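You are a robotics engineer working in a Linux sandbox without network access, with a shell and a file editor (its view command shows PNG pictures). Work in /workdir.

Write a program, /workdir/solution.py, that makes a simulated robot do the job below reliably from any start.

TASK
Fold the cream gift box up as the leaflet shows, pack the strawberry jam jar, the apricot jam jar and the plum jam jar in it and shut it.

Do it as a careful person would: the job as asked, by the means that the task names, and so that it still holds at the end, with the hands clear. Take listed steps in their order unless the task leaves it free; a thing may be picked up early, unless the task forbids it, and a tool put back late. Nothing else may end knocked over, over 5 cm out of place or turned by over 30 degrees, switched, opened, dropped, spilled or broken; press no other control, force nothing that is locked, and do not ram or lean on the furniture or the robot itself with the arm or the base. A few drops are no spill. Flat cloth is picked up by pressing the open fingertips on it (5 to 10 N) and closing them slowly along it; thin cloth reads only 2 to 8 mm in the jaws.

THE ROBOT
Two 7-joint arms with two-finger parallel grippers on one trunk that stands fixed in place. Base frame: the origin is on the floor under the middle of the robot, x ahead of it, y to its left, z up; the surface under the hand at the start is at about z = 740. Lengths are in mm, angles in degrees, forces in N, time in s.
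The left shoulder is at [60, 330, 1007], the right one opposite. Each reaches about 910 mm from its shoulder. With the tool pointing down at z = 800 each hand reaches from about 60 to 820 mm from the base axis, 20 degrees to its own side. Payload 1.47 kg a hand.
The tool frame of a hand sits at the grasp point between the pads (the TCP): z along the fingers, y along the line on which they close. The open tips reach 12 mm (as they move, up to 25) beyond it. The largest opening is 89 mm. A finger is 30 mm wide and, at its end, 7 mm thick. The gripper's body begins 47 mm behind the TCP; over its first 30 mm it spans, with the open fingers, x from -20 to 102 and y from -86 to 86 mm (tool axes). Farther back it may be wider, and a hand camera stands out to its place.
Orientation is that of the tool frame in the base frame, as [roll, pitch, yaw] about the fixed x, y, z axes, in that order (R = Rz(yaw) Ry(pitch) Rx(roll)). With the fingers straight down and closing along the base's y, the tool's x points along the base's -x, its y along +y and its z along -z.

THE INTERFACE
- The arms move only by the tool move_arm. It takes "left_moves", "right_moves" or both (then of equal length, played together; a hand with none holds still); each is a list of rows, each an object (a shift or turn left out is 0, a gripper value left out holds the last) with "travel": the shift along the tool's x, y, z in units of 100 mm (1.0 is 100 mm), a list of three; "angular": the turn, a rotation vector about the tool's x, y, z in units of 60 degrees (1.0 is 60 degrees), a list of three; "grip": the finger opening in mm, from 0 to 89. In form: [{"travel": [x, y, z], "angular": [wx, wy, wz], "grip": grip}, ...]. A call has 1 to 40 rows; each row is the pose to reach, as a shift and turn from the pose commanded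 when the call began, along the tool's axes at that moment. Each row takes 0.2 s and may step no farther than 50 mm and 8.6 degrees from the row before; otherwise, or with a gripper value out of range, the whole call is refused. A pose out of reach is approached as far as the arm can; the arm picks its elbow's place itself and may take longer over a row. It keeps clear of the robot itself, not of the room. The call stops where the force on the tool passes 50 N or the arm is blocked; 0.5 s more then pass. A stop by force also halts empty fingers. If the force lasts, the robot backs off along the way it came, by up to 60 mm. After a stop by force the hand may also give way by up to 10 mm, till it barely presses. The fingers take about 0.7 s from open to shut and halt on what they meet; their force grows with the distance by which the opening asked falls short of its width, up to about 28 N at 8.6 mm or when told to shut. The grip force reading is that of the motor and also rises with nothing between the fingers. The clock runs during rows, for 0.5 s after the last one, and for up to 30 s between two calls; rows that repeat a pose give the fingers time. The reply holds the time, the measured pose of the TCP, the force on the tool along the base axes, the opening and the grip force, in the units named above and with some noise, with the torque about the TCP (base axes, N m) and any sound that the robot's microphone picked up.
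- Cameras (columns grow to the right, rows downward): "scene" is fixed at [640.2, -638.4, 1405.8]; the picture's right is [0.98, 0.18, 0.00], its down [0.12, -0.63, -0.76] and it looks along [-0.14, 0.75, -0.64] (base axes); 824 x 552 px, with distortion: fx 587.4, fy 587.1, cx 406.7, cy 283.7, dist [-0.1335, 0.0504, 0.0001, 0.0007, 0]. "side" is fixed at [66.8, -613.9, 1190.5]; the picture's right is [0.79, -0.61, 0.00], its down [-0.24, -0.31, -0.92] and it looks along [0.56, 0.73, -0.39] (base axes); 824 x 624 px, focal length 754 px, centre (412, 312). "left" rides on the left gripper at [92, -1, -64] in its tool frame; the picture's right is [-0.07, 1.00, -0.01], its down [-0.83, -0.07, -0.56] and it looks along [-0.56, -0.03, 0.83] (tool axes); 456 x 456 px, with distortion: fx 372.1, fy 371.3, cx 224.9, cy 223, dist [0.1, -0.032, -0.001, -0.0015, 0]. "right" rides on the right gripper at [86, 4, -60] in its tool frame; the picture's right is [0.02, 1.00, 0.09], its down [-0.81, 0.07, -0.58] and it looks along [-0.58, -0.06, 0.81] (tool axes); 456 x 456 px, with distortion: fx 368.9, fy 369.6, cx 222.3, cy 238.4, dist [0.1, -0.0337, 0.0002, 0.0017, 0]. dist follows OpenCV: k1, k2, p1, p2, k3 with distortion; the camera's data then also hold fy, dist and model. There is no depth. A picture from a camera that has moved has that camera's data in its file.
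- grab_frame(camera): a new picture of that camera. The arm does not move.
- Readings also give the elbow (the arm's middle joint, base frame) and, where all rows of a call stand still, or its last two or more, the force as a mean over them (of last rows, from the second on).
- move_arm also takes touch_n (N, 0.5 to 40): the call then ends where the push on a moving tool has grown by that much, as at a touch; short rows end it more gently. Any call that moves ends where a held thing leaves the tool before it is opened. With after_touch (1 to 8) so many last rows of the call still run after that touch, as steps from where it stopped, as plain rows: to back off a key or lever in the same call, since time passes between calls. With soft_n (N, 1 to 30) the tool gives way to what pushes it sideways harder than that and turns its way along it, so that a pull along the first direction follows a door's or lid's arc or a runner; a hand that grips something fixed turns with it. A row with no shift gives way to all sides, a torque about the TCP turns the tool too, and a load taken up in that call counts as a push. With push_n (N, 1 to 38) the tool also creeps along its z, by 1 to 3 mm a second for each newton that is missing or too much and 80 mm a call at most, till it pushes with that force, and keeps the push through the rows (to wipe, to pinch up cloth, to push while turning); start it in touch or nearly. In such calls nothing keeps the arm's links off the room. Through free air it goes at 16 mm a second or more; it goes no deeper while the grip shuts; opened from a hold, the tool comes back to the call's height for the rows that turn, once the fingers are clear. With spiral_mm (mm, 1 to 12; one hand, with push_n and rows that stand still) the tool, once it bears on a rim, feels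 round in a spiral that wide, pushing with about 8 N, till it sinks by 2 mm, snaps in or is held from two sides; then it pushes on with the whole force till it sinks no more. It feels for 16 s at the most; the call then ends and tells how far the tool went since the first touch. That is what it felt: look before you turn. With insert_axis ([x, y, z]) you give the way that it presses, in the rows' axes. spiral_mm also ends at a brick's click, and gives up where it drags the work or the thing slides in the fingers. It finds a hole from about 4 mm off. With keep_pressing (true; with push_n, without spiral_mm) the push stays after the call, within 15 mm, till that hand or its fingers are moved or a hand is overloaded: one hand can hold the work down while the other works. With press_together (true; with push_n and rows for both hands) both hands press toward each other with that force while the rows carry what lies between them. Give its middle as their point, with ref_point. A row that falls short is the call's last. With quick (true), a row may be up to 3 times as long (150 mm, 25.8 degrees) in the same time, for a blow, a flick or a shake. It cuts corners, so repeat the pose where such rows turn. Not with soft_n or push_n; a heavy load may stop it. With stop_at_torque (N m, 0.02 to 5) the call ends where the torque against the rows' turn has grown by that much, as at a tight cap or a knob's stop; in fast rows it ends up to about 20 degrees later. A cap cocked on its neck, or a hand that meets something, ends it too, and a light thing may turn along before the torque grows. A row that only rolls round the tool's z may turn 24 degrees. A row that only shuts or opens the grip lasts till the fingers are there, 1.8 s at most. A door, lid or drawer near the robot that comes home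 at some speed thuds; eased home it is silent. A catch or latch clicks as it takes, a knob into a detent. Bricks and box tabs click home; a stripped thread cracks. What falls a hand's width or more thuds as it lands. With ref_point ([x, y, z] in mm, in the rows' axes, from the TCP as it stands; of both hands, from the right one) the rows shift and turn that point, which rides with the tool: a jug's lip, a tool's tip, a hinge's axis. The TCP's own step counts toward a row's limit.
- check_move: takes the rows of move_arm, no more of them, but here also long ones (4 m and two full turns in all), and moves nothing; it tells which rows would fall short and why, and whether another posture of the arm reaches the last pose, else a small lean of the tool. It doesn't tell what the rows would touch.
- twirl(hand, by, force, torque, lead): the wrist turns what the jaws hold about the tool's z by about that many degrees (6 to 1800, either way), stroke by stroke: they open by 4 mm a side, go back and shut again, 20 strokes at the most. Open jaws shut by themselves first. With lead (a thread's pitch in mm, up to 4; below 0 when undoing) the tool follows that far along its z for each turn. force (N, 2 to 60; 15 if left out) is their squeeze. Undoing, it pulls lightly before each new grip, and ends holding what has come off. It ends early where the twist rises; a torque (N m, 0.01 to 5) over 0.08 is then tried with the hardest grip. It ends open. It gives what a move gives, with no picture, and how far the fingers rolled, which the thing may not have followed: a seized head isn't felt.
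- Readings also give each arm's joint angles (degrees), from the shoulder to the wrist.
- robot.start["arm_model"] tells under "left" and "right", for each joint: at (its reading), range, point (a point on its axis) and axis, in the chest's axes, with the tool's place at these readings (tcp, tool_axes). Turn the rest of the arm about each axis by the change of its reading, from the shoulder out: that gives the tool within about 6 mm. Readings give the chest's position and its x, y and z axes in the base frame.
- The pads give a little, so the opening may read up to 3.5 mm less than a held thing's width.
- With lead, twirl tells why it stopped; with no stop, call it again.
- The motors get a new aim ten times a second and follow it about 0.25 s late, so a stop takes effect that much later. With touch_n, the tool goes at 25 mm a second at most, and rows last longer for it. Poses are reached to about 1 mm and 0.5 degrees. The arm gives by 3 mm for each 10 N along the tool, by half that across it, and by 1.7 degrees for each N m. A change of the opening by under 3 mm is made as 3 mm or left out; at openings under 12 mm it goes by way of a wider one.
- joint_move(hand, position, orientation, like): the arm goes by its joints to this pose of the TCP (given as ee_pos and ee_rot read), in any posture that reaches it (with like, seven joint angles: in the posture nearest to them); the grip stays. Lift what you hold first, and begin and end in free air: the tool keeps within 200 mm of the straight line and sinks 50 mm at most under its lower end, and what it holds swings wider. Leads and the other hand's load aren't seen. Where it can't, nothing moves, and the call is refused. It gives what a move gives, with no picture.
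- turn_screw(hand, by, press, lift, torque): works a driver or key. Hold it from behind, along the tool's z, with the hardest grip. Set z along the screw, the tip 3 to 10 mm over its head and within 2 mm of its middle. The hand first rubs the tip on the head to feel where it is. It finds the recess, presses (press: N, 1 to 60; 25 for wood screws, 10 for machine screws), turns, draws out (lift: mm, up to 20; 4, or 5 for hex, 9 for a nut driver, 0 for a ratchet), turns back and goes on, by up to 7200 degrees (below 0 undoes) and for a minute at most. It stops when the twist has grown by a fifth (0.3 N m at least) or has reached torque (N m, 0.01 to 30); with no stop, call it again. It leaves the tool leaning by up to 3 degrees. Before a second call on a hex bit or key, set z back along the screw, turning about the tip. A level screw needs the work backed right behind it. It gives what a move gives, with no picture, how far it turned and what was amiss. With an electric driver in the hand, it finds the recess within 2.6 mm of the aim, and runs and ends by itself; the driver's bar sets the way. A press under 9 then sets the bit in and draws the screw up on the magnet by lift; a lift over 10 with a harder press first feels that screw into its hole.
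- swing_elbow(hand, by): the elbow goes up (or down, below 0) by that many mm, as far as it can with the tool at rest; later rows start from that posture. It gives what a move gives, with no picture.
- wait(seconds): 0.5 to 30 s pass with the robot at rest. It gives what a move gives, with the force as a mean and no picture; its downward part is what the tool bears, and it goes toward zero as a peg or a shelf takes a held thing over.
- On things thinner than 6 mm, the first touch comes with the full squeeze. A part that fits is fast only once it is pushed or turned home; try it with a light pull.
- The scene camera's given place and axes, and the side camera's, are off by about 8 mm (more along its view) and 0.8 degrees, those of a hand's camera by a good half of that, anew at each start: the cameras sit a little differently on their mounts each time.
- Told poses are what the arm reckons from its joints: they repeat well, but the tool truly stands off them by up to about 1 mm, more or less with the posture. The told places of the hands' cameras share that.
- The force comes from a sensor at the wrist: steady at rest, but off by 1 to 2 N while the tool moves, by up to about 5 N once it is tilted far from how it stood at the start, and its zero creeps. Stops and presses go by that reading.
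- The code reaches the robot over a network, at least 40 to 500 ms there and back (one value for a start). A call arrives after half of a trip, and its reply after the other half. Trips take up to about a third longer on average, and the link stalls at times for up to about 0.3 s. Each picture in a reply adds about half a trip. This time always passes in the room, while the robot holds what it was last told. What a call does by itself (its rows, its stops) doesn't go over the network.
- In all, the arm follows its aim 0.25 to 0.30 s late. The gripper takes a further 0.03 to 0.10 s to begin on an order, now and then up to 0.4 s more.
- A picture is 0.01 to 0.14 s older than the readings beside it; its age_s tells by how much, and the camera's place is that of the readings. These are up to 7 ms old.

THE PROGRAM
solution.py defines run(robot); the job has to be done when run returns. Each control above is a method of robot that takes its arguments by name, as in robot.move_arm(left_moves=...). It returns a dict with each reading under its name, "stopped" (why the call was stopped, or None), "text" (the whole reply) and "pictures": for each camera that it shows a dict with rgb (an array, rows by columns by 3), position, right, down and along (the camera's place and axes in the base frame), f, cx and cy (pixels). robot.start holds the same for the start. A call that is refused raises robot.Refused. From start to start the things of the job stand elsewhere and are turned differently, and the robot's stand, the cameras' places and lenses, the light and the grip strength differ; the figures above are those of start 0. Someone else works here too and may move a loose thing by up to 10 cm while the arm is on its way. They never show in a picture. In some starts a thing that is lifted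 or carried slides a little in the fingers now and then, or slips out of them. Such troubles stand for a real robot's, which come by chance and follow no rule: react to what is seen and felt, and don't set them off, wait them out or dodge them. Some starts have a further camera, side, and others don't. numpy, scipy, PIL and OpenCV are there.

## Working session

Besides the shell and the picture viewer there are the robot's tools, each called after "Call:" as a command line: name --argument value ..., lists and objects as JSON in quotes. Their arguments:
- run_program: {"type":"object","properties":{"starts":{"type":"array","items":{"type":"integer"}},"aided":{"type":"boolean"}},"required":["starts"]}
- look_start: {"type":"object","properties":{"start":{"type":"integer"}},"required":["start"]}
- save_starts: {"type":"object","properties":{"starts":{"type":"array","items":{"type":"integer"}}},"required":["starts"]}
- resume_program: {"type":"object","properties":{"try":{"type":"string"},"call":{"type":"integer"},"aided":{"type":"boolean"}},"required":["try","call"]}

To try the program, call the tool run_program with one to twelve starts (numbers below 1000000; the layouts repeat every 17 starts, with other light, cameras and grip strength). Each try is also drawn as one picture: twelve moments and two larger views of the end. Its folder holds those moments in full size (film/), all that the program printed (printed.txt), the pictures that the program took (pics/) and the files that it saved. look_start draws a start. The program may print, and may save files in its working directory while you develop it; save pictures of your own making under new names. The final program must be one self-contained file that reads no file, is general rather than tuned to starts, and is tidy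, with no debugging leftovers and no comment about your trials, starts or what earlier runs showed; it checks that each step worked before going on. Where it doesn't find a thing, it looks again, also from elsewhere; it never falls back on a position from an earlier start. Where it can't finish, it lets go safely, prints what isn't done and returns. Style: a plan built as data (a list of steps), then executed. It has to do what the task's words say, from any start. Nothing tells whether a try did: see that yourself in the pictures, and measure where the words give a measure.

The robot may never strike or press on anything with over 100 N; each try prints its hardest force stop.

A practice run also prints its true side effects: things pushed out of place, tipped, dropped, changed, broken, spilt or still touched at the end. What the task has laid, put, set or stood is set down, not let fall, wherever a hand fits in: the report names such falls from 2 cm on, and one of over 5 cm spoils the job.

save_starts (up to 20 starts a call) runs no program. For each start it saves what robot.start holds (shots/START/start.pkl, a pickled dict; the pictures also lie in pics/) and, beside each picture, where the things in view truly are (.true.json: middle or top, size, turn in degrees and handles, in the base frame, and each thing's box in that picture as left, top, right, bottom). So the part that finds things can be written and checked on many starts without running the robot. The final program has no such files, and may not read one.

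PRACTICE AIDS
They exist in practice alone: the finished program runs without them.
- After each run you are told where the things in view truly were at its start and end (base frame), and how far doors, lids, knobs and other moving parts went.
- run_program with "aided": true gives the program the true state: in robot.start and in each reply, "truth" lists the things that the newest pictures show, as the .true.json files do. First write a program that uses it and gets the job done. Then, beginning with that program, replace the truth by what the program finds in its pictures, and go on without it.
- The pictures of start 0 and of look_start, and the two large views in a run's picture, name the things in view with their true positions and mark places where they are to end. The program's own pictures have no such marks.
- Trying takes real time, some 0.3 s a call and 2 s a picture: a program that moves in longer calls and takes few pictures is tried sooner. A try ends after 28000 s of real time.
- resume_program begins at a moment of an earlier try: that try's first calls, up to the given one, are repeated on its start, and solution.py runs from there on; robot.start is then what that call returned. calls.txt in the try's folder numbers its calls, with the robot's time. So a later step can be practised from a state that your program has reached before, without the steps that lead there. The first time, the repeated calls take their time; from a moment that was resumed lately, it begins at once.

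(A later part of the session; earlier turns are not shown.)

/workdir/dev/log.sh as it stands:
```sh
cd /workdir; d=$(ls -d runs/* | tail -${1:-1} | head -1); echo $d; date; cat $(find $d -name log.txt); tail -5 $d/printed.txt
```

```bash
/workdir/dev/log.sh
```

```text
runs/016_start0
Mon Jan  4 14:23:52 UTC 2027
  STOP stopped in row 5 (left hand): the force on the tool changed by as much
[5] 10.8 hold |l [-64.5 -14.2   3. ] F[-2.15 -2.24 17.6 ] |r [ 62.2  -3.5 257.5] F[-0.02 -0.01  0.13]  @449,-71,742/-92/0
  STOP stopped in row 6 (right hand): the force on the tool changed by as muc
[9] 19.6 pre |l [-64.5 -14.1   3. ] F[-2.21 -2.29 18.  ] |r [157.3  80.6   0.2] F[5.38 0.52 0.8 ]  @449,-71,742/-92/0
[10] 22.1 kinked |l [-64.8 -14.    3. ] F[-2.51 -2.2  17.7 ] |r [141.5  81.9  38. ] F[ 7.95 -1.08  6.7 ] rbe=46 @450,-71,742/-92/0
[11] 23.6 free |l [-64.8 -14.    3. ] F[-2.51 -2.4  18.1 ] |r [167.9  79.7  34.6] F[-0.2  -0.11 -0.1 ] rbe=20 @450,-71,742/-92/0
  STOP stopped in row 5 (right hand): the force on the tool changed by as muc
[15] 30.5 pre |l [-64.8 -14.    3. ] F[-2.31 -2.19 17.9 ] |r [228.7   0.8   0.6] F[ 8.15 -1.17  4.1 ]  @450,-71,742/-92/0
[16] 33.6 kinked |l [-64.8 -14.    3. ] F[-2.32 -2.09 17.9 ] |r [204.9   0.6  52.8] F[ 3.43 -0.56  1.9 ] riw=16 row=2 rwt=36 @450,-71,742/-92/0
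[17] 35.2 free |l [-64.8 -14.    3. ] F[-2.51 -2.2  17.8 ] |r [239.9   0.7  52. ] F[ 0.31 -0.19 -0.1 ] riw=1 rwt=12 @450,-71,742/-92/0
[21] 42.2 ear up |l [-64.8 -13.9   3. ] F[-2.22 -2.09 17.7 ] |r [83.7 77.6 29.9] F[ 1.12 -0.36  0.1 ] rbe=58 rwt=12 @450,-71,742/-92/0
[22] 44.6 pinch |l [-64.7 -13.8   3. ] F[-2.18 -2.04 17.8 ] |r [100.1  77.4  20.4] F[-0.42  0.46  1.07] rbe=60 riw=1 rwt=12 @450,-71,742/-92/0
3.1 25.0
[23] 46.5 raise |l [-64.4 -13.9   3. ] F[-2.13 -1.79 17.6 ] |r [101.   69.2  25.5] F[-0.46  1.48  0.  ] bw=20 rbe=60 riw=1 rwt=12 @450,-72,742/-92/0
[24] 49.5 raise |l [-63.7 -13.5   3.1] F[-1.54 -1.56 17.7 ] |r [101.3  46.2  26.8] F[ 1.43  1.76 -2.9 ] bw=69 rbe=60 riw=1 rwt=12 @450,-72,742/-92/0
[25] 52.8 let go |l [-64.5 -13.6   2.8] F[-1.82 -2.07 17.8 ] |r [123.2  61.3  74.1] F[0.2  0.01 0.2 ] bw=29 rbe=36 riw=1 rwt=12 @450,-71,742/-92/0
  STOP stopped in row 1 (left hand): the held thing left the tool; the comman
  STOP stopped in row 5 (left hand): the force on the tool changed by as much
[31] 61.3 hold |l [-194.7    0.6    3. ] F[-1.88 -2.53 17.81] |r [122.9  61.5  74. ] F[0.16 0.03 0.05] bw=29 rbe=36 riw=1 rwt=12 @450,-71,742/-92/0
[33] 65.0 under |l [-194.7    0.6    3. ] F[-1.5  -2.56 17.7 ] |r [115.1 180.3  16.3] F[0.2  0.11 0.  ] bw=29 rbe=36 @450,-71,742/-92/0
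[34] 67.2 65 |l [-194.6    0.6    3. ] F[-1.9  -2.58 17.9 ] |r [105.1 108.5 114. ] F[ 0.25  1.21 -0.2 ] lbe=-1 lfe=1 liw=3 low=2 lwt=3 l=4 rbe=36 riw=1 rlw=11 rwt=12 @449,-70,762/-92/8
[35] 69.2 125 |l [-194.3    0.1    3. ] F[-1.29 -2.65 17.5 ] |r [75.3 -7.3 91. ] F[0.49 0.32 0.1 ] lbe=-1 lfe=1 rbe=35 riw=1 rlw=45 rwt=12 @444,-72,742/-93/0
[36] 71.3 top |l [-194.3    0.2    3. ] F[-1.24 -2.66 17.59] |r [ 65.3 -38.4  35. ] F[0.26 0.13 0.11] lbe=-1 lfe=1 rbe=35 riw=1 rwt=12 @445,-72,742/-93/0
[38] 75.0 rel |l [-194.3    0.4    2.9] F[-1.87 -2.91 17.98] |r [170.3 105.4  86.9] F[0.56 0.18 0.21] lbe=-1 lfe=1 llw=-1 rbe=35 riw=1 rlw=33 rwt=12 @445,-72,742/-93/0
```

```bash
cd /workdir && ls && ls dev runs | head -80 && cat dev/lib0.py dev/prim.py dev/e3.py
```

```text
dev
pics
runs
shots
solution.py
start0
dev:
cam.py
e1.py
e2.py
e3.py
lib0.py
log.sh
mont.py
prim.py
t1.py
v

runs:
003_start0
004_start0
005_start0
006_start0
007_start0
008_start0
009_start0
010_start0
011_start0
012_start0
013_start0
014_start0
015_start0
016_start0
import pickle, time
import numpy as np, cv2
from scipy.spatial.transform import Rotation as Rot
np.set_printoptions(precision=1, suppress=True, linewidth=200)
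import builtins
_log=open('log.txt','w')
def print(*a): builtins.print(*a,file=_log,flush=True)
A = lambda *v: np.array(v, float)
def unit(v):
    v = np.asarray(v, float); return v / np.linalg.norm(v)
def rot(axis, deg): return Rot.from_rotvec(unit(axis) * np.radians(deg)).as_matrix()
def frame(z, x):
    z = unit(z); x = np.asarray(x, float); x = unit(x - z * (x @ z))
    return np.column_stack([x, np.cross(z, x), z])
def ang(Ra, Rb): return np.degrees(Rot.from_matrix(Ra.T @ Rb).magnitude())
H = ('left', 'right')
class Bot:
    def __init__(s, robot):
        s.r = robot; s.last = robot.start; s.cmd = {}; s.grip = {}; s.T = {}; s.n = 0
        for h in H: s.sync(h); s.grip[h] = s.last[h + '_grip_width']
        s.note(robot.start)
    nn = 0
    def note(s, rep):
        s.nn += 1
        if 'left_ee_pos' in rep: open('states.txt','a').write(repr({k:v for k,v in rep.items() if k not in ('text','pictures','arm_model')})+'\n')
        for t in (rep.get('truth') or []) if not isinstance(rep.get('truth'), dict) else rep['truth']['things']:
            s.T[t['name'].replace('cream gift box ', '')] = dict(t, n=s.nn)
    def pose(s, h):
        return np.array(s.last[h + '_ee_pos'], float), Rot.from_euler('xyz', s.last[h + '_ee_rot'], degrees=True).as_matrix()
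    def sync(s, h): s.cmd[h] = s.pose(h)
    def force(s, h): return np.array(s.last[h + '_force'])
    def go(s, left=None, right=None, step=40, turn=8, hold=0, **kw):
        """each a list of (p,R,grip); equal lengths"""
        paths = {h: w for h, w in (('left', left), ('right', right)) if w}
        cur = {h: (*s.cmd[h], s.grip[h]) for h in paths}; rows = {h: [] for h in paths}
        for i in range(max(map(len, paths.values()))):
            tg = {}
            for h, w in paths.items():
                p, R, g = w[min(i, len(w) - 1)]
                tg[h] = (cur[h][0] if p is None else np.asarray(p, float), cur[h][1] if R is None else R, cur[h][2] if g is None else g)
            n = max(max(1, int(np.ceil(np.linalg.norm(tg[h][0] - cur[h][0]) / step)), int(np.ceil(ang(tg[h][1], cur[h][1]) / turn))) for h in paths)
            for h in paths:
                rv = Rot.from_matrix(cur[h][1].T @ tg[h][1]).as_rotvec()
                for k in range(1, n + 1):
                    t = k / n
                    rows[h].append((cur[h][0] * (1 - t) + tg[h][0] * t, cur[h][1] @ Rot.from_rotvec(rv * t).as_matrix(), cur[h][2] * (1 - t) + tg[h][2] * t))
            cur = tg
        for h in rows: rows[h] += [rows[h][-1]] * hold
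        N = len(next(iter(rows.values())))
        for a in range(0, N, 40):
            args = {}
            for h in rows:
                p0, R0 = s.cmd[h]
                args[h + '_moves'] = [dict(travel=(R0.T @ (p - p0) / 100).tolist(), angular=(Rot.from_matrix(R0.T @ R).as_rotvec(degrees=True) / 60).tolist(), grip=float(np.clip(g, 0, 89))) for p, R, g in rows[h][a:a + 40]]
            s.last = s.r.move_arm(**args, **kw); s.n += 1; s.note(s.last)
            for h in rows:
                p, R, g = rows[h][min(a + 39, N - 1)]; s.cmd[h] = (p, R); s.grip[h] = g
            if s.last['stopped'] or 'push_n' in kw or 'soft_n' in kw:
                if s.last['stopped']: print('  STOP', s.last['stopped'][:70])
                for h in rows: s.sync(h)
                if s.last['stopped']: return False
        return True
    def show(s, tag=''):
        print(f"[{s.n}] t={s.last['time']} {tag}", *[f"| {h[0]} p{s.pose(h)[0]} e{s.pose(h)[0]-s.cmd[h][0]} {ang(s.pose(h)[1], s.cmd[h][1]):.1f} F{s.force(h)} g{s.last[h+'_grip_width']}" for h in H])
    def jm(s, h, p, R, like=None):
        kw = {} if like is None else dict(like=list(map(float, like)))
        s.last = s.r.joint_move(hand=h, position=list(map(float, p)), orientation=Rot.from_matrix(R).as_euler('xyz', degrees=True).tolist(), **kw); s.n += 1
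        s.sync(h)
    def pic(s, cam):
        rep = s.r.grab_frame(camera=cam); s.n += 1; s.note(rep)
        return rep['pictures'][cam]
    def angles(s):
        return ' '.join(f"{''.join(w[0] for w in k.split())}={t['now']:.0f}" for k, t in sorted(s.T.items()) if 'now' in t and abs(t['now']) > .5 and t['n']==s.nn)+' @%d,%d,%d/%d/%d'%(*s.T['cream gift box']['centre'],s.T['cream gift box']['yaw'],s.T['cream gift box']['tilt'])
def dirn(az): return A(np.cos(np.radians(az)),np.sin(np.radians(az)),0)
def down(az): return frame([0,0,-1],dirn(az))
def lean(R, az, deg):
    """lean the hand's body toward azimuth az"""
    return rot(dirn(az+90),deg)@R
def tipz(g): return -30+np.sqrt(55**2-(g/2-9)**2)
class Box:
    def __init__(s,o,yaw): s.o=np.array(o,float); s.R=rot([0,0,1],yaw)
    def W(s,p,R,g=0,off=(0,0,0)):
        Rw=s.R@R
        return (s.o+s.R@np.array(p,float)-Rw@(A(*off)+A(0,0,tipz(g))),Rw,g)
    def tip(s,b,h,off=(0,0,0)):
        p,R=b.pose(h); return s.R.T@(p+R@(A(*off)+A(0,0,tipz(b.last[h+'_grip_width'])))-s.o)
    def F(s,b,h): return s.R.T@np.array(b.last.get(h+'_mean force',b.last[h+'_force']))
def extra(b):
    for k,v in b.last.items():
        if not k.startswith(('left_','right_','chest','text','time','truth','pictures','stopped')) and 'joints allow' not in k and v: print('   !!',k,v)
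def st(b,B,tag=''):
    print(f"[{b.n}] {b.last['time']} {tag}",*[f"|{h[0]} {B.tip(b,h)} F{np.array2string(B.F(b,h),precision=2)}" for h in H],b.angles()); extra(b)
def wait(b,t): b.last=b.r.wait(seconds=t); b.n+=1; b.note(b.last)
sind=lambda a:np.sin(np.radians(a)); cosd=lambda a:np.cos(np.radians(a))
SH={'left':A(60,330,1007),'right':A(60,-330,1007)}
def press(b,h,n):
    p,R=b.cmd[h]; d=SH[h]-p; d[2]=0
    b.go(**{h:[(p+unit(d)*.15*n,None,None)]},step=.15*n/4+.01,hold=4,push_n=n,keep_pressing=True)
def _rod(a,t):
    K=np.array([[0,-a[2],a[1]],[a[2],0,-a[0]],[-a[1],a[0],0]]); return np.eye(3)+np.sin(t)*K+(1-np.cos(t))*K@K
class Kin:
    def __init__(s,start,h):
        m=start['arm_model'][h]; c=np.array(start['chest position'])
        s.at=np.array(m['at']); s.pt=np.array(m['point'])+c; s.ax=np.array([unit(a) for a in m['axis']])
        s.tcp=np.array(m['tcp'])+c; s.R0=Rot.from_euler('xyz',start[h+'_ee_rot'],degrees=True).as_matrix(); s.rng=np.array(m['range'])
    def fk(s,q):
        R=np.eye(3); t=np.zeros(3); P=[]; X=[]
        for i in range(7):
            P.append(R@s.pt[i]+t); X.append(R@s.ax[i])
            Ri=_rod(s.ax[i],np.radians(q[i]-s.at[i])); t=t+R@(s.pt[i]-Ri@s.pt[i]); R=R@Ri
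        return R@s.tcp+t,R@s.R0,np.array(P),np.array(X)
    def ik(s,p,R):
        w=p-247*R[:,2]-s.pt[0]; az=np.degrees(np.arctan2(w[1],w[0]))
        q=A(az*s.ax[0][2],10,0,100,0,70,0); J6=[0,1,3,4,5]
        for it in range(60):
            t,Rq,P,X=s.fk(q)
            e=np.r_[p-t,300*np.cross(Rq[:,2],R[:,2])]
            if np.linalg.norm(e)<.05: break
            J=np.vstack([np.cross(X,t-P).T,300*(X-np.outer(X@Rq[:,2],Rq[:,2])).T])[:,J6]
            d=np.degrees(np.linalg.solve(J.T@J+100*np.eye(5),J.T@e)); q[J6]+=d*min(1,20/np.abs(d).max())
        q[6]=np.degrees(np.arctan2(np.cross(Rq[:,0],R[:,0])@X[6],Rq[:,0]@R[:,0]))
        return q,np.linalg.norm(e)
def route(b,h,tg,n=None):
    """waypoints to tg which keep the wrist in range"""
    K=KIN[h]
    p0,R0=b.cmd[h]; p1,R1,g=tg
    ax=np.cross(R0[:,2],R1[:,2]); sw=Rot.from_rotvec(ax/(np.linalg.norm(ax)+1e-12)*np.arctan2(np.linalg.norm(ax),R0[:,2]@R1[:,2]))
    D=(sw.as_matrix()@R0).T@R1; spin=np.degrees(np.arctan2(D[1,0],D[0,0]))
    q1,e=K.ik(p1,R1); sg=np.sign(K.ax[6]@K.R0[:,2]); want=(q1[6]-b.last[h+'_joint angles'][6])*sg
    spin+=360*np.round((want-spin)/360)
    if e>1 or abs(q1[6])>160: print('   ?? route',h,q1,e)
    return [(p0+(p1-p0)*t,Rot.from_rotvec(sw.as_rotvec()*t).as_matrix()@R0@rot([0,0,1],spin*t),b.grip[h]+(g-b.grip[h])*t) for t in np.arange(1,4)/3]
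def fly(b,left=None,right=None,**kw):
    w={h:route(b,h,t[0])+list(t[1:]) for h,t in (('left',left),('right',right)) if t}
    ok=b.go(**w,**kw)
    for h in w:
        if np.linalg.norm(b.pose(h)[0]-w[h][-1][0])>5 or not ok: print('FAILED',b.last['text']); raise SystemExit
KIN={h:Kin({'arm_model': {'left': {'at': [21.19, -22.15, -12.26, 126.41, -4.76, 75.3, -168.95], 'range': [[-175.0, 175.0], [-116.0, 118.0], [-175.0, 175.0], [-3.0, 181.0], [-175.0, 175.0], [-95.0, 178.0], [-175.0, 175.0]], 'point': [[60.0, 330.0, 0.0], [60.0, 330.0, 0.0], [-43.0, 369.9, 271.4], [5.3, 363.1, 290.7], [351.0, 302.4, 278.7], [351.0, 302.4, 278.7], [425.7, 287.9, 181.7]], 'axis': [[0.0, 0.0, -1.0], [0.3614, 0.9324, 0.0], [0.3515, -0.1362, -0.9262], [0.1697, 0.9822, -0.0801], [-0.9496, 0.1847, 0.2533], [0.191, 0.9816, 0.0002], [-0.0005, -0.0001, 1.0]], 'slides': [False, False, False, False, False, False, False], 'tcp': [425.7, 287.9, 31.9], 'tool_axes': [[-1.0, -0.0006, -0.0005], [-0.0006, 1.0, 0.0001], [0.0005, 0.0001, -1.0]]}, 'right': {'at': [55.76, -9.97, -26.68, 119.45, -4.76, 69.55, -148.9], 'range': [[-175.0, 175.0], [-116.0, 118.0], [-175.0, 175.0], [-3.0, 181.0], [-175.0, 175.0], [-95.0, 178.0], [-175.0, 175.0]], 'point': [[60.0, -330.0, 0.0], [60.0, -330.0, 0.0], [31.4, -372.0, 288.6], [76.9, -347.0, 296.7], [378.2, -172.9, 249.4], [378.2, -172.9, 249.4], [443.2, -133.6, 152.4]], 'axis': [[0.0, 0.0, 1.0], [-0.8267, 0.5627, 0.0], [-0.0975, -0.1432, 0.9849], [-0.4899, 0.8683, 0.0778], [0.8023, 0.4839, -0.3494], [-0.5164, 0.8563, 0.0001], [0.0, 0.0001, -1.0]], 'slides': [False, False, False, False, False, False, False], 'tcp': [443.2, -133.6, 2.6], 'tool_axes': [[-1.0, 0.0001, 0.0], [0.0001, 1.0, 0.0001], [0.0, 0.0001, -1.0]]}}, 'chest position': [0.1, -0.1, 1007.0], 'left_ee_rot':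 [-180.0, 0.0, -180.0], 'right_ee_rot': [180.0, 0.0, -180.0]},h) for h in H}
class Fail(Exception): pass
HAND={1:'right',-1:'left'}
MX=np.diag([-1.,1,1]); MY=np.diag([1.,-1,1])
class Side:
    """right-hand recipes, mirrored for the left hand"""
    def __init__(s,b,B,sg): s.b,s.B,s.sg,s.h=b,B,sg,HAND[sg]
    def W(s,p,R,g=0,off=(0,0,0)):
        if s.sg<0: p=MX@A(*p); R=MX@R@MY; off=MY@A(*off)
        return s.B.W(p,R,g,off)
    def tip(s,off=(0,0,0)):
        return s.B.tip(s.b,s.h,A(*off)*[1,s.sg,1])*[s.sg,1,1]
    def F(s): return s.B.F(s.b,s.h)*[s.sg,1,1]
    def go(s,w,tag=None,**kw):
        ok=s.b.go(**{s.h:[s.W(*x) for x in w]},**kw)
        if tag is not None: st(s.b,s.B,tag)
        if not ok and 'touch_n' not in kw: raise Fail(s.b.last['text'])
        if any('out of reach' in k for k in s.b.last): raise Fail(s.b.last['text'])
        return ok
    def fly(s,*x): fly(s.b,**{s.h:[s.W(*x)]},step=70,turn=20,quick=True)
    def rel(s,d,g=None,**kw):
        p,R=s.b.cmd[s.h]; s.b.go(**{s.h:[(p+s.B.R@(A(*d)*[s.sg,1,1]),None,g)]},**kw)
    def hold(s,x,y,g=70,n=18,R=None,hi=60):
        R=down(0) if R is None else R
        if hi: s.fly((x,y,hi),R,g)
        s.go([((x,y,7),R,g)])
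        s.go([((x,y,-3),R,g)],step=1.5,touch_n=2.5)
        press(s.b,s.h,n); st(s.b,s.B,'hold')
    def kink(s,edge,az,path,R,N=7,hi=40):
        """edge: xy of the edge, az: outward; path (in, up) of the edge"""
        o=dirn(az); e=A(*edge,0); P=lambda i,u:(e+o*(16-i)+A(0,0,u),R)
        if hi: s.fly(*P(-7,hi))
        s.go([P(-7,3.5)])
        s.go([P(-7,-4)],step=1.2,touch_n=2); z0=s.tip()[2]-.2; f0=s.F()
        pre=N/2.2
        for k in range(3):
            s.go([P(pre,z0)],step=3,hold=1,tag='pre'); f=(s.F()-f0)@o
            if abs(f-N)<1.8: break
            pre+=(N-f)/2.2
        i0=pre-N/2.2
        s.go([P(i0+i,z0+u) for i,u in path(N/2.2)],step=7,hold=1,tag='kinked')
        i,u=path(N/2.2)[-1]
        s.go([P(-12,u)],step=12,tag='free')
def arc(L,top):
    return lambda pre:[(L+4-(L+4-pre)*cosd(a)+2.5*sind(a),(L+4-pre)*sind(a)+2.5*(cosd(a)-1)) for a in np.linspace(0,top,8)[1:]]
def sidepath(pre): return [(pre+.6,10),(pre+3,21),(pre+6.5,32),(pre+11.5,42),(pre+21,52)]
def truebox(b):
    t=b.T['cream gift box']; return Box((*t['centre'][:2],t['foot_top_z'][0]),t['yaw'])
def about(p,R,c,axis,a):
    Q=rot(axis,a); return A(*c)+Q@(A(*p)-A(*c)),Q@R
def raise_by_ear(S,top=70):
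    e=60
    R=rot([0,1,0],90-e)@lean(down(90),90,30)   # tool y points outward
    d=A(cosd(e),0,sind(e)); n=A(sind(e),0,-cosd(e))
    p=A(90,78,1.5)+d*22
    g=44; off=(0,g/2,0)
    S.fly((150,78,45),R,g,off)
    S.go([((143,78,12),R,g,off),((130,78,13),R,g,off),(p+n*2,R,g,off)],step=12,tag='ear up')
    S.go([(p+n*2,R,gg,(0,gg/2,0)) for gg in (34,24,14,6)]+[(p,R,0)],hold=3,tag='pinch'); print(S.b.last[S.h+'_grip_width'],S.b.last[S.h+'_grasp_force'])
    for lo,hi in ((0,20),(20,top)):
        S.go([about(p,R,(0,56.5,1.5),[1,0,0],a) for a in range(lo+5,hi+1,5)],hold=1,tag='raise')
    p1,R1=about(p,R,(0,56.5,1.5),[1,0,0],35)
    S.go([about(p,R,(0,56.5,1.5),[1,0,0],a) for a in range(top-7,34,-7)]+[(p1,R1,30)]*3+[(p1-R1[:,2]*50,R1,30)],tag='let go')
def overfold_back(S,top=168):
    R=lean(down(180),0,50)
    P=lambda a,x,r:((x,56.5+r*cosd(a),1.5+r*sind(a)),R)
    S.fly(*P(10,175,125))
    S.go([P(7,170,125),P(7,115,125)],step=20,tag='under')
    S.go([P(a,105,125) for a in range(15,66,10)],tag=65)
    S.go([P(a,np.interp(a,[65,125],[105,75]),np.interp(a,[65,125],[125,110])) for a in range(75,126,10)],tag=125)
    S.go([P(a,65,100) for a in (135,145,155,top-8)],hold=2,tag='top')
    S.b.pic('side')
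    S.go([P(a,65,100) for a in range(150,89,-15)]+[P(75,75,100),P(60,90,100),P(60,170,100)],tag='rel',hold=3)
def run(robot):
    b = Bot(robot); B=Box((449,-71.3,740),-92.3); R=Side(b,B,1); L=Side(b,B,-1)
    L.fly((150,0,200),down(0),50)
    L.hold(65,-15,50)
    R.kink((140,80),0,arc(50,45),down(0))
    R.kink((212,0),0,sidepath,down(0))
    b.pic('side')
    R.rel((0,0,40))
    raise_by_ear(R)
    b.pic('side')
    L.rel((0,0,20)); L.hold(195,0,70,hi=20)
    overfold_back(R)
    b.pic('side')
```

```bash
cd /workdir && ls runs/016_start0 runs/016_start0/film runs/016_start0/pics; cat dev/cam.py dev/mont.py dev/log.sh
```

```text
runs/016_start0:
calls.txt
film
film.png
log.txt
pics
printed.txt
solution.py
states.txt

runs/016_start0/film:
00_0s.png
01_5s.png
02_11s.png
03_22s.png
04_29s.png
05_35s.png
06_42s.png
07_50s.png
08_56s.png
09_67s.png
10_75s.png
11_76s.png

runs/016_start0/pics:
000_left.json
000_left.png
000_right.json
000_right.png
000_scene.json
000_scene.png
000_side.json
000_side.png
024_side.json
024_side.png
034_side.json
034_side.png
048_side.json
048_side.png
051_side.json
051_side.png
import json, cv2, numpy as np
def load(f):
    d=json.load(open(f[:-4]+'.json')); d={k:(np.array(v,float) if isinstance(v,list) else v) for k,v in d.items()}
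    d['rgb']=cv2.imread(f)[:,:,::-1].copy(); return d
def project(c,P):
    d=np.asarray(P,float)-c['position']; z=d@c['along']; x=d@c['right']/z; y=d@c['down']/z
    k1,k2,p1,p2,k3=c.get('dist',np.zeros(5)); r=x*x+y*y; k=1+r*(k1+r*(k2+r*k3))
    return np.stack([c['f']*(x*k+2*p1*x*y+p2*(r+2*x*x))+c['cx'], c.get('fy',c['f'])*(y*k+p1*(r+2*y*y)+2*p2*x*y)+c['cy']],-1)
def rect(c,o,u,v,ur,vr,s,grid=10):
    U,V=np.meshgrid(np.arange(ur[0],ur[1],1/s),np.arange(vr[1],vr[0],-1/s))
    px=project(c,o+U[...,None]*u+V[...,None]*v).astype(np.float32)
    im=cv2.remap(c['rgb'][:,:,::-1].copy(),px[...,0],px[...,1],cv2.INTER_CUBIC)
    if grid:
        ov=im.copy()
        for a in range(int(np.ceil(ur[0]/grid))*grid,ur[1],grid):
            x=int((a-ur[0])*s); cv2.line(ov,(x,0),(x,9999),(255,0,0) if a%50 else (0,0,255),1)
        for a in range(int(np.ceil(vr[0]/grid))*grid,vr[1],grid):
            y=int((vr[1]-a)*s); cv2.line(ov,(0,y),(9999,y),(255,0,0) if a%50 else (0,0,255),1)
        im=cv2.addWeighted(im,.7,ov,.3,0)
        for a in range(int(np.ceil(ur[0]/grid))*grid,ur[1],grid): cv2.putText(im,str(a),(int((a-ur[0])*s)-8,12),0,.4,(255,255,255),1)
        for a in range(int(np.ceil(vr[0]/grid))*grid,vr[1],grid): cv2.putText(im,str(a),(0,int((vr[1]-a)*s)+4),0,.4,(255,255,255),1)
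    return im
import sys, cv2, numpy as np
# mont.py out cols scale files...
out, cols, sc = sys.argv[1], int(sys.argv[2]), float(sys.argv[3])
ims=[]
for f in sys.argv[4:]:
    crop=None
    if ':' in f: f,c=f.split(':'); crop=list(map(int,c.split(',')))
    im=cv2.imread(f)
    if crop: im=im[crop[1]:crop[3],crop[0]:crop[2]]
    im=cv2.resize(im,None,fx=sc,fy=sc,interpolation=cv2.INTER_CUBIC if sc>1 else cv2.INTER_AREA)
    cv2.putText(im,f.split('/')[-1][:-4],(3,14),0,.5,(0,255,255),1); ims.append(im)
h=max(i.shape[0] for i in ims); w=max(i.shape[1] for i in ims)
rows=-(-len(ims)//cols); M=np.zeros((rows*h,cols*w,3),np.uint8)
for k,i in enumerate(ims): M[k//cols*h:k//cols*h+i.shape[0],k%cols*w:k%cols*w+i.shape[1]]=i
cv2.imwrite('/workdir/dev/v/'+out+'.png',M)
cd /workdir; d=$(ls -d runs/* | tail -${1:-1} | head -1); echo $d; date; cat $(find $d -name log.txt); tail -5 $d/printed.txt
```

View /workdir/runs/016_start0/film.png

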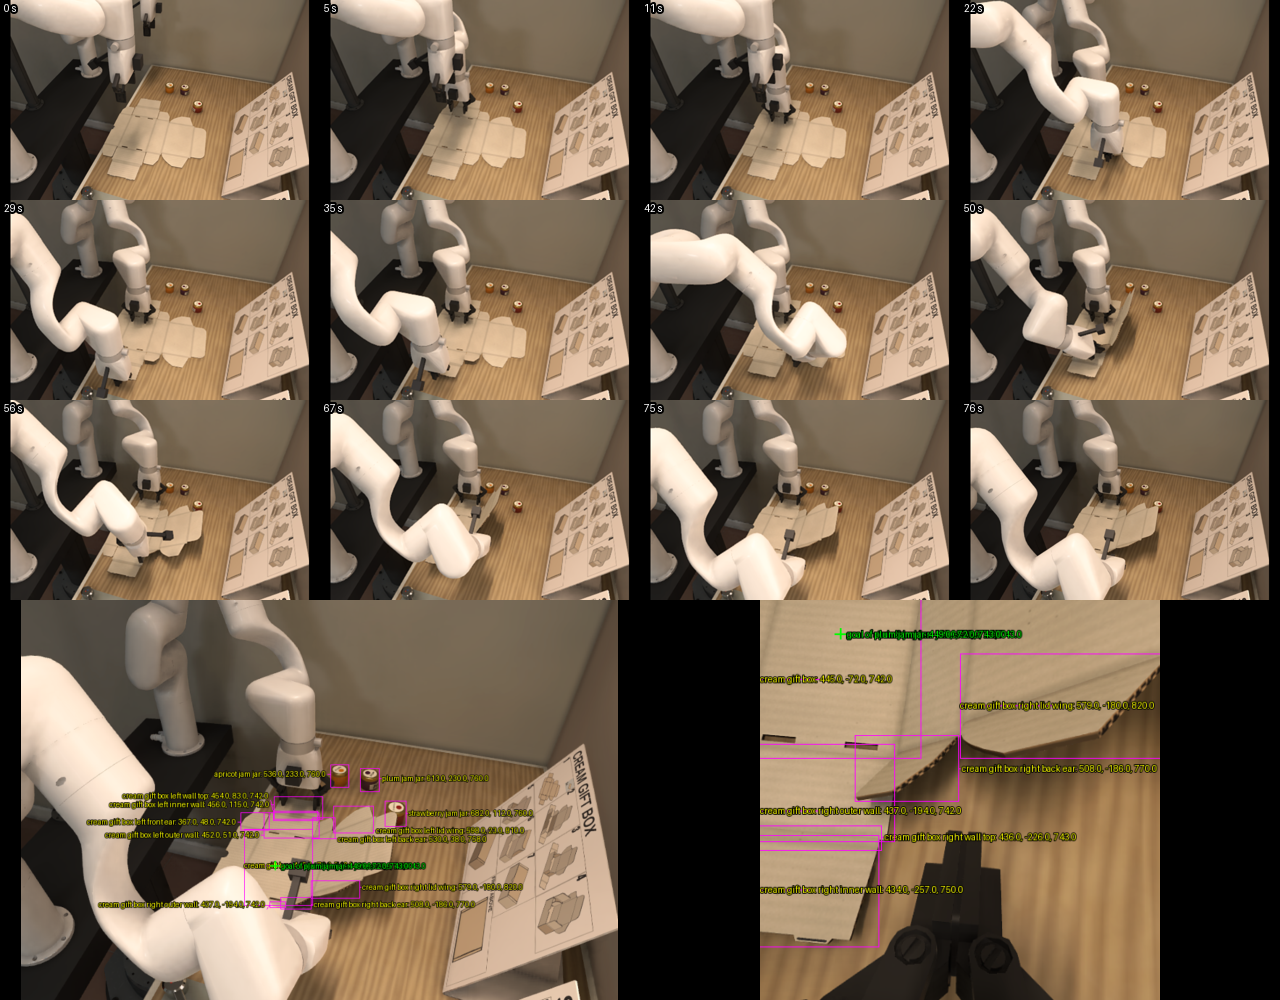

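View /workdir/start0/pics/000_scene.png

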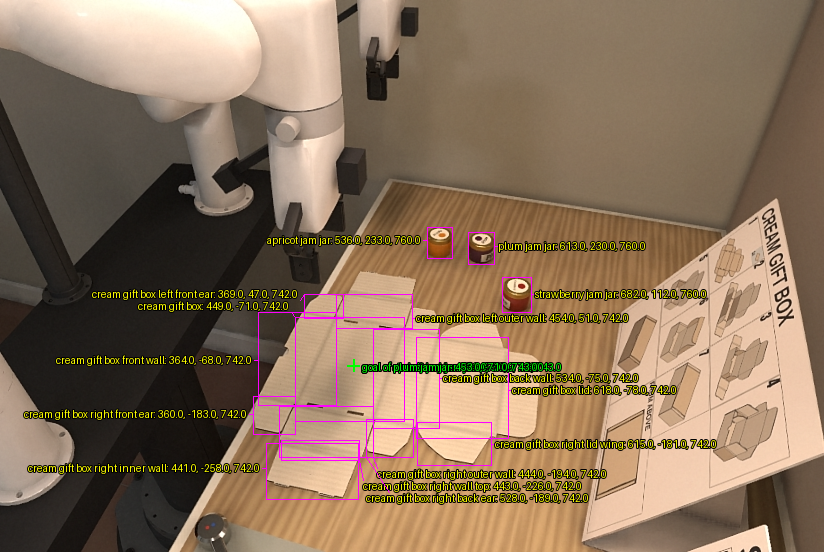

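```bash
cd /workdir && cat runs/016_start0/log.txt | cut -c1-220; cat shots/0/pics/*scene.true.json | head -c 6000
```

```text
  STOP stopped in row 5 (left hand): the force on the tool changed by as much
[5] 10.8 hold |l [-64.5 -14.2   3. ] F[-2.15 -2.24 17.6 ] |r [ 62.2  -3.5 257.5] F[-0.02 -0.01  0.13]  @449,-71,742/-92/0
  STOP stopped in row 6 (right hand): the force on the tool changed by as muc
[9] 19.6 pre |l [-64.5 -14.1   3. ] F[-2.21 -2.29 18.  ] |r [157.3  80.6   0.2] F[5.38 0.52 0.8 ]  @449,-71,742/-92/0
[10] 22.1 kinked |l [-64.8 -14.    3. ] F[-2.51 -2.2  17.7 ] |r [141.5  81.9  38. ] F[ 7.95 -1.08  6.7 ] rbe=46 @450,-71,742/-92/0
[11] 23.6 free |l [-64.8 -14.    3. ] F[-2.51 -2.4  18.1 ] |r [167.9  79.7  34.6] F[-0.2  -0.11 -0.1 ] rbe=20 @450,-71,742/-92/0
  STOP stopped in row 5 (right hand): the force on the tool changed by as muc
[15] 30.5 pre |l [-64.8 -14.    3. ] F[-2.31 -2.19 17.9 ] |r [228.7   0.8   0.6] F[ 8.15 -1.17  4.1 ]  @450,-71,742/-92/0
[16] 33.6 kinked |l [-64.8 -14.    3. ] F[-2.32 -2.09 17.9 ] |r [204.9   0.6  52.8] F[ 3.43 -0.56  1.9 ] riw=16 row=2 rwt=36 @450,-71,742/-92/0
[17] 35.2 free |l [-64.8 -14.    3. ] F[-2.51 -2.2  17.8 ] |r [239.9   0.7  52. ] F[ 0.31 -0.19 -0.1 ] riw=1 rwt=12 @450,-71,742/-92/0
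[21] 42.2 ear up |l [-64.8 -13.9   3. ] F[-2.22 -2.09 17.7 ] |r [83.7 77.6 29.9] F[ 1.12 -0.36  0.1 ] rbe=58 rwt=12 @450,-71,742/-92/0
[22] 44.6 pinch |l [-64.7 -13.8   3. ] F[-2.18 -2.04 17.8 ] |r [100.1  77.4  20.4] F[-0.42  0.46  1.07] rbe=60 riw=1 rwt=12 @450,-71,742/-92/0
3.1 25.0
[23] 46.5 raise |l [-64.4 -13.9   3. ] F[-2.13 -1.79 17.6 ] |r [101.   69.2  25.5] F[-0.46  1.48  0.  ] bw=20 rbe=60 riw=1 rwt=12 @450,-72,742/-92/0
[24] 49.5 raise |l [-63.7 -13.5   3.1] F[-1.54 -1.56 17.7 ] |r [101.3  46.2  26.8] F[ 1.43  1.76 -2.9 ] bw=69 rbe=60 riw=1 rwt=12 @450,-72,742/-92/0
[25] 52.8 let go |l [-64.5 -13.6   2.8] F[-1.82 -2.07 17.8 ] |r [123.2  61.3  74.1] F[0.2  0.01 0.2 ] bw=29 rbe=36 riw=1 rwt=12 @450,-71,742/-92/0
  STOP stopped in row 1 (left hand): the held thing left the tool; the comman
  STOP stopped in row 5 (left hand): the force on the tool changed by as much
[31] 61.3 hold |l [-194.7    0.6    3. ] F[-1.88 -2.53 17.81] |r [122.9  61.5  74. ] F[0.16 0.03 0.05] bw=29 rbe=36 riw=1 rwt=12 @450,-71,742/-92/0
[33] 65.0 under |l [-194.7    0.6    3. ] F[-1.5  -2.56 17.7 ] |r [115.1 180.3  16.3] F[0.2  0.11 0.  ] bw=29 rbe=36 @450,-71,742/-92/0
[34] 67.2 65 |l [-194.6    0.6    3. ] F[-1.9  -2.58 17.9 ] |r [105.1 108.5 114. ] F[ 0.25  1.21 -0.2 ] lbe=-1 lfe=1 liw=3 low=2 lwt=3 l=4 rbe=36 riw=1 rlw=11 rwt=12 @449,-70,762/-92/8
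[35] 69.2 125 |l [-194.3    0.1    3. ] F[-1.29 -2.65 17.5 ] |r [75.3 -7.3 91. ] F[0.49 0.32 0.1 ] lbe=-1 lfe=1 rbe=35 riw=1 rlw=45 rwt=12 @444,-72,742/-93/0
[36] 71.3 top |l [-194.3    0.2    3. ] F[-1.24 -2.66 17.59] |r [ 65.3 -38.4  35. ] F[0.26 0.13 0.11] lbe=-1 lfe=1 rbe=35 riw=1 rwt=12 @445,-72,742/-93/0
[38] 75.0 rel |l [-194.3    0.4    2.9] F[-1.87 -2.91 17.98] |r [170.3 105.4  86.9] F[0.56 0.18 0.21] lbe=-1 lfe=1 llw=-1 rbe=35 riw=1 rlw=33 rwt=12 @445,-72,742/-93/0
{"time_s": 0.0, "things": [{"name": "cream gift box", "centre": [449.0, -71.0, 742.0], "size": [186.0, 113.0, 3.0], "yaw": -92.0, "tilt": 0, "foot_top_z": [740.0, 743.0], "box": [295, 317, 404, 421]}, {"name": "strawberry jam jar", "centre": [682.0, 112.0, 760.0], "size": [46.0, 46.0, 40.0], "yaw": -90.0, "tilt": 0, "foot_top_z": [740.0, 780.0], "box": [502, 277, 531, 312]}, {"name": "cream gift box inside", "top": [453.0, -71.0, 743.0], "size": [142.0, 86.0], "yaw": -92.0}, {"name": "apricot jam jar", "centre": [536.0, 233.0, 760.0], "size": [46.0, 46.0, 40.0], "yaw": -123.0, "tilt": 0, "foot_top_z": [740.0, 780.0], "box": [427, 227, 452, 258]}, {"name": "plum jam jar", "centre": [613.0, 230.0, 760.0], "size": [46.0, 46.0, 40.0], "yaw": 74.0, "tilt": 0, "foot_top_z": [740.0, 780.0], "box": [468, 232, 494, 264]}, {"name": "cream gift box right outer wall", "centre": [444.0, -194.0, 742.0], "moves": "turns", "axis": [-1.0, 0.04, 0.0], "pivot": [445.0, -164.0, 742.0], "now": -0.0, "shut_open": [90.0, 0.0], "box": [279, 406, 373, 457]}, {"name": "cream gift box right wall top", "centre": [443.0, -226.0, 742.0], "moves": "turns", "axis": [-1.0, 0.04, 0.0], "pivot": [443.0, -222.0, 742.0], "now": 0.0, "shut_open": [90.0, 0.0], "box": [281, 440, 359, 460]}, {"name": "cream gift box right front ear", "centre":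 [360.0, -183.0, 742.0], "handles": [[363.0, -202.0, 742.0]], "moves": "turns", "axis": [-1.0, 0.04, 0.0], "pivot": [359.0, -158.0, 742.0], "now": -0.0, "shut_open": [90.0, 0.0], "box": [253, 396, 295, 434]}, {"name": "cream gift box right back ear", "centre": [528.0, -189.0, 742.0], "handles": [[524.0, -209.0, 742.0]], "moves": "turns", "axis": [-1.0, 0.04, 0.0], "pivot": [531.0, -164.0, 742.0], "now": 0.0, "shut_open": [90.0, 0.0], "box": [366, 419, 413, 457]}, {"name": "cream gift box front wall", "centre": [364.0, -68.0, 742.0], "moves": "turns", "axis": [0.04, 1.0, 0.0], "pivot": [392.0, -69.0, 742.0], "now": 0.0, "shut_open": [90.0, 0.0], "box": [258, 312, 336, 405]}, {"name": "cream gift box back wall", "centre": [534.0, -75.0, 742.0], "moves": "turns", "axis": [-0.04, -1.0, 0.0], "pivot": [505.0, -73.0, 742.0], "now": -0.0, "shut_open": [90.0, 0.0], "box": [373, 329, 439, 428]}, {"name": "cream gift box right inner wall", "centre": [441.0, -258.0, 742.0], "handles": [[441.0, -278.0, 742.0]], "moves": "turns", "axis": [-1.0, 0.04, 0.0], "pivot": [443.0, -229.0, 742.0], "now": 0.0, "shut_open": [90.0, 0.0], "box": [266, 443, 358, 499]}, {"name": "cream gift box right lid wing", "centre": [615.0, -181.0, 742.0], "handles": [[626.0, -201.0, 742.0]], "moves": "turns", "axis": [-1.0, 0.04, 0.0], "pivot": [613.0, -160.0, 742.0], "now": 0.0, "shut_open": [90.0, 0.0], "box": [417, 422, 491, 465]}, {"name": "cream gift box lid", "centre": [618.0, -78.0, 742.0], "moves": "turns", "axis": [-0.04, -1.0, 0.0], "pivot": [563.0, -76.0, 742.0], "now": -0.0, "shut_open": [90.0, 0.0], "box": [416, 337, 508, 438]}, {"name": "cream gift box left outer wall", "centre": [454.0, 51.0, 742.0], "moves": "turns", "axis": [1.0, -0.04, 0.0], "pivot": [452.0, 22.0, 742.0], "now": -0.0, "shut_open":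 [90.0, 0.0], "box": [336, 294, 412, 328]}, {"name": "cream gift box left front ear", "centre": [369.0, 47.0, 742.0], "handles": [[374.0, 66.0, 742.0]], "moves": "turns", "axis": [1.0, -0.04, 0.0], "pivot": [366.0, 22.0, 742.0], "now": -0.0, "shut_open": [90.0, 0.0], "box": [304, 294, 343, 318]}]}
```

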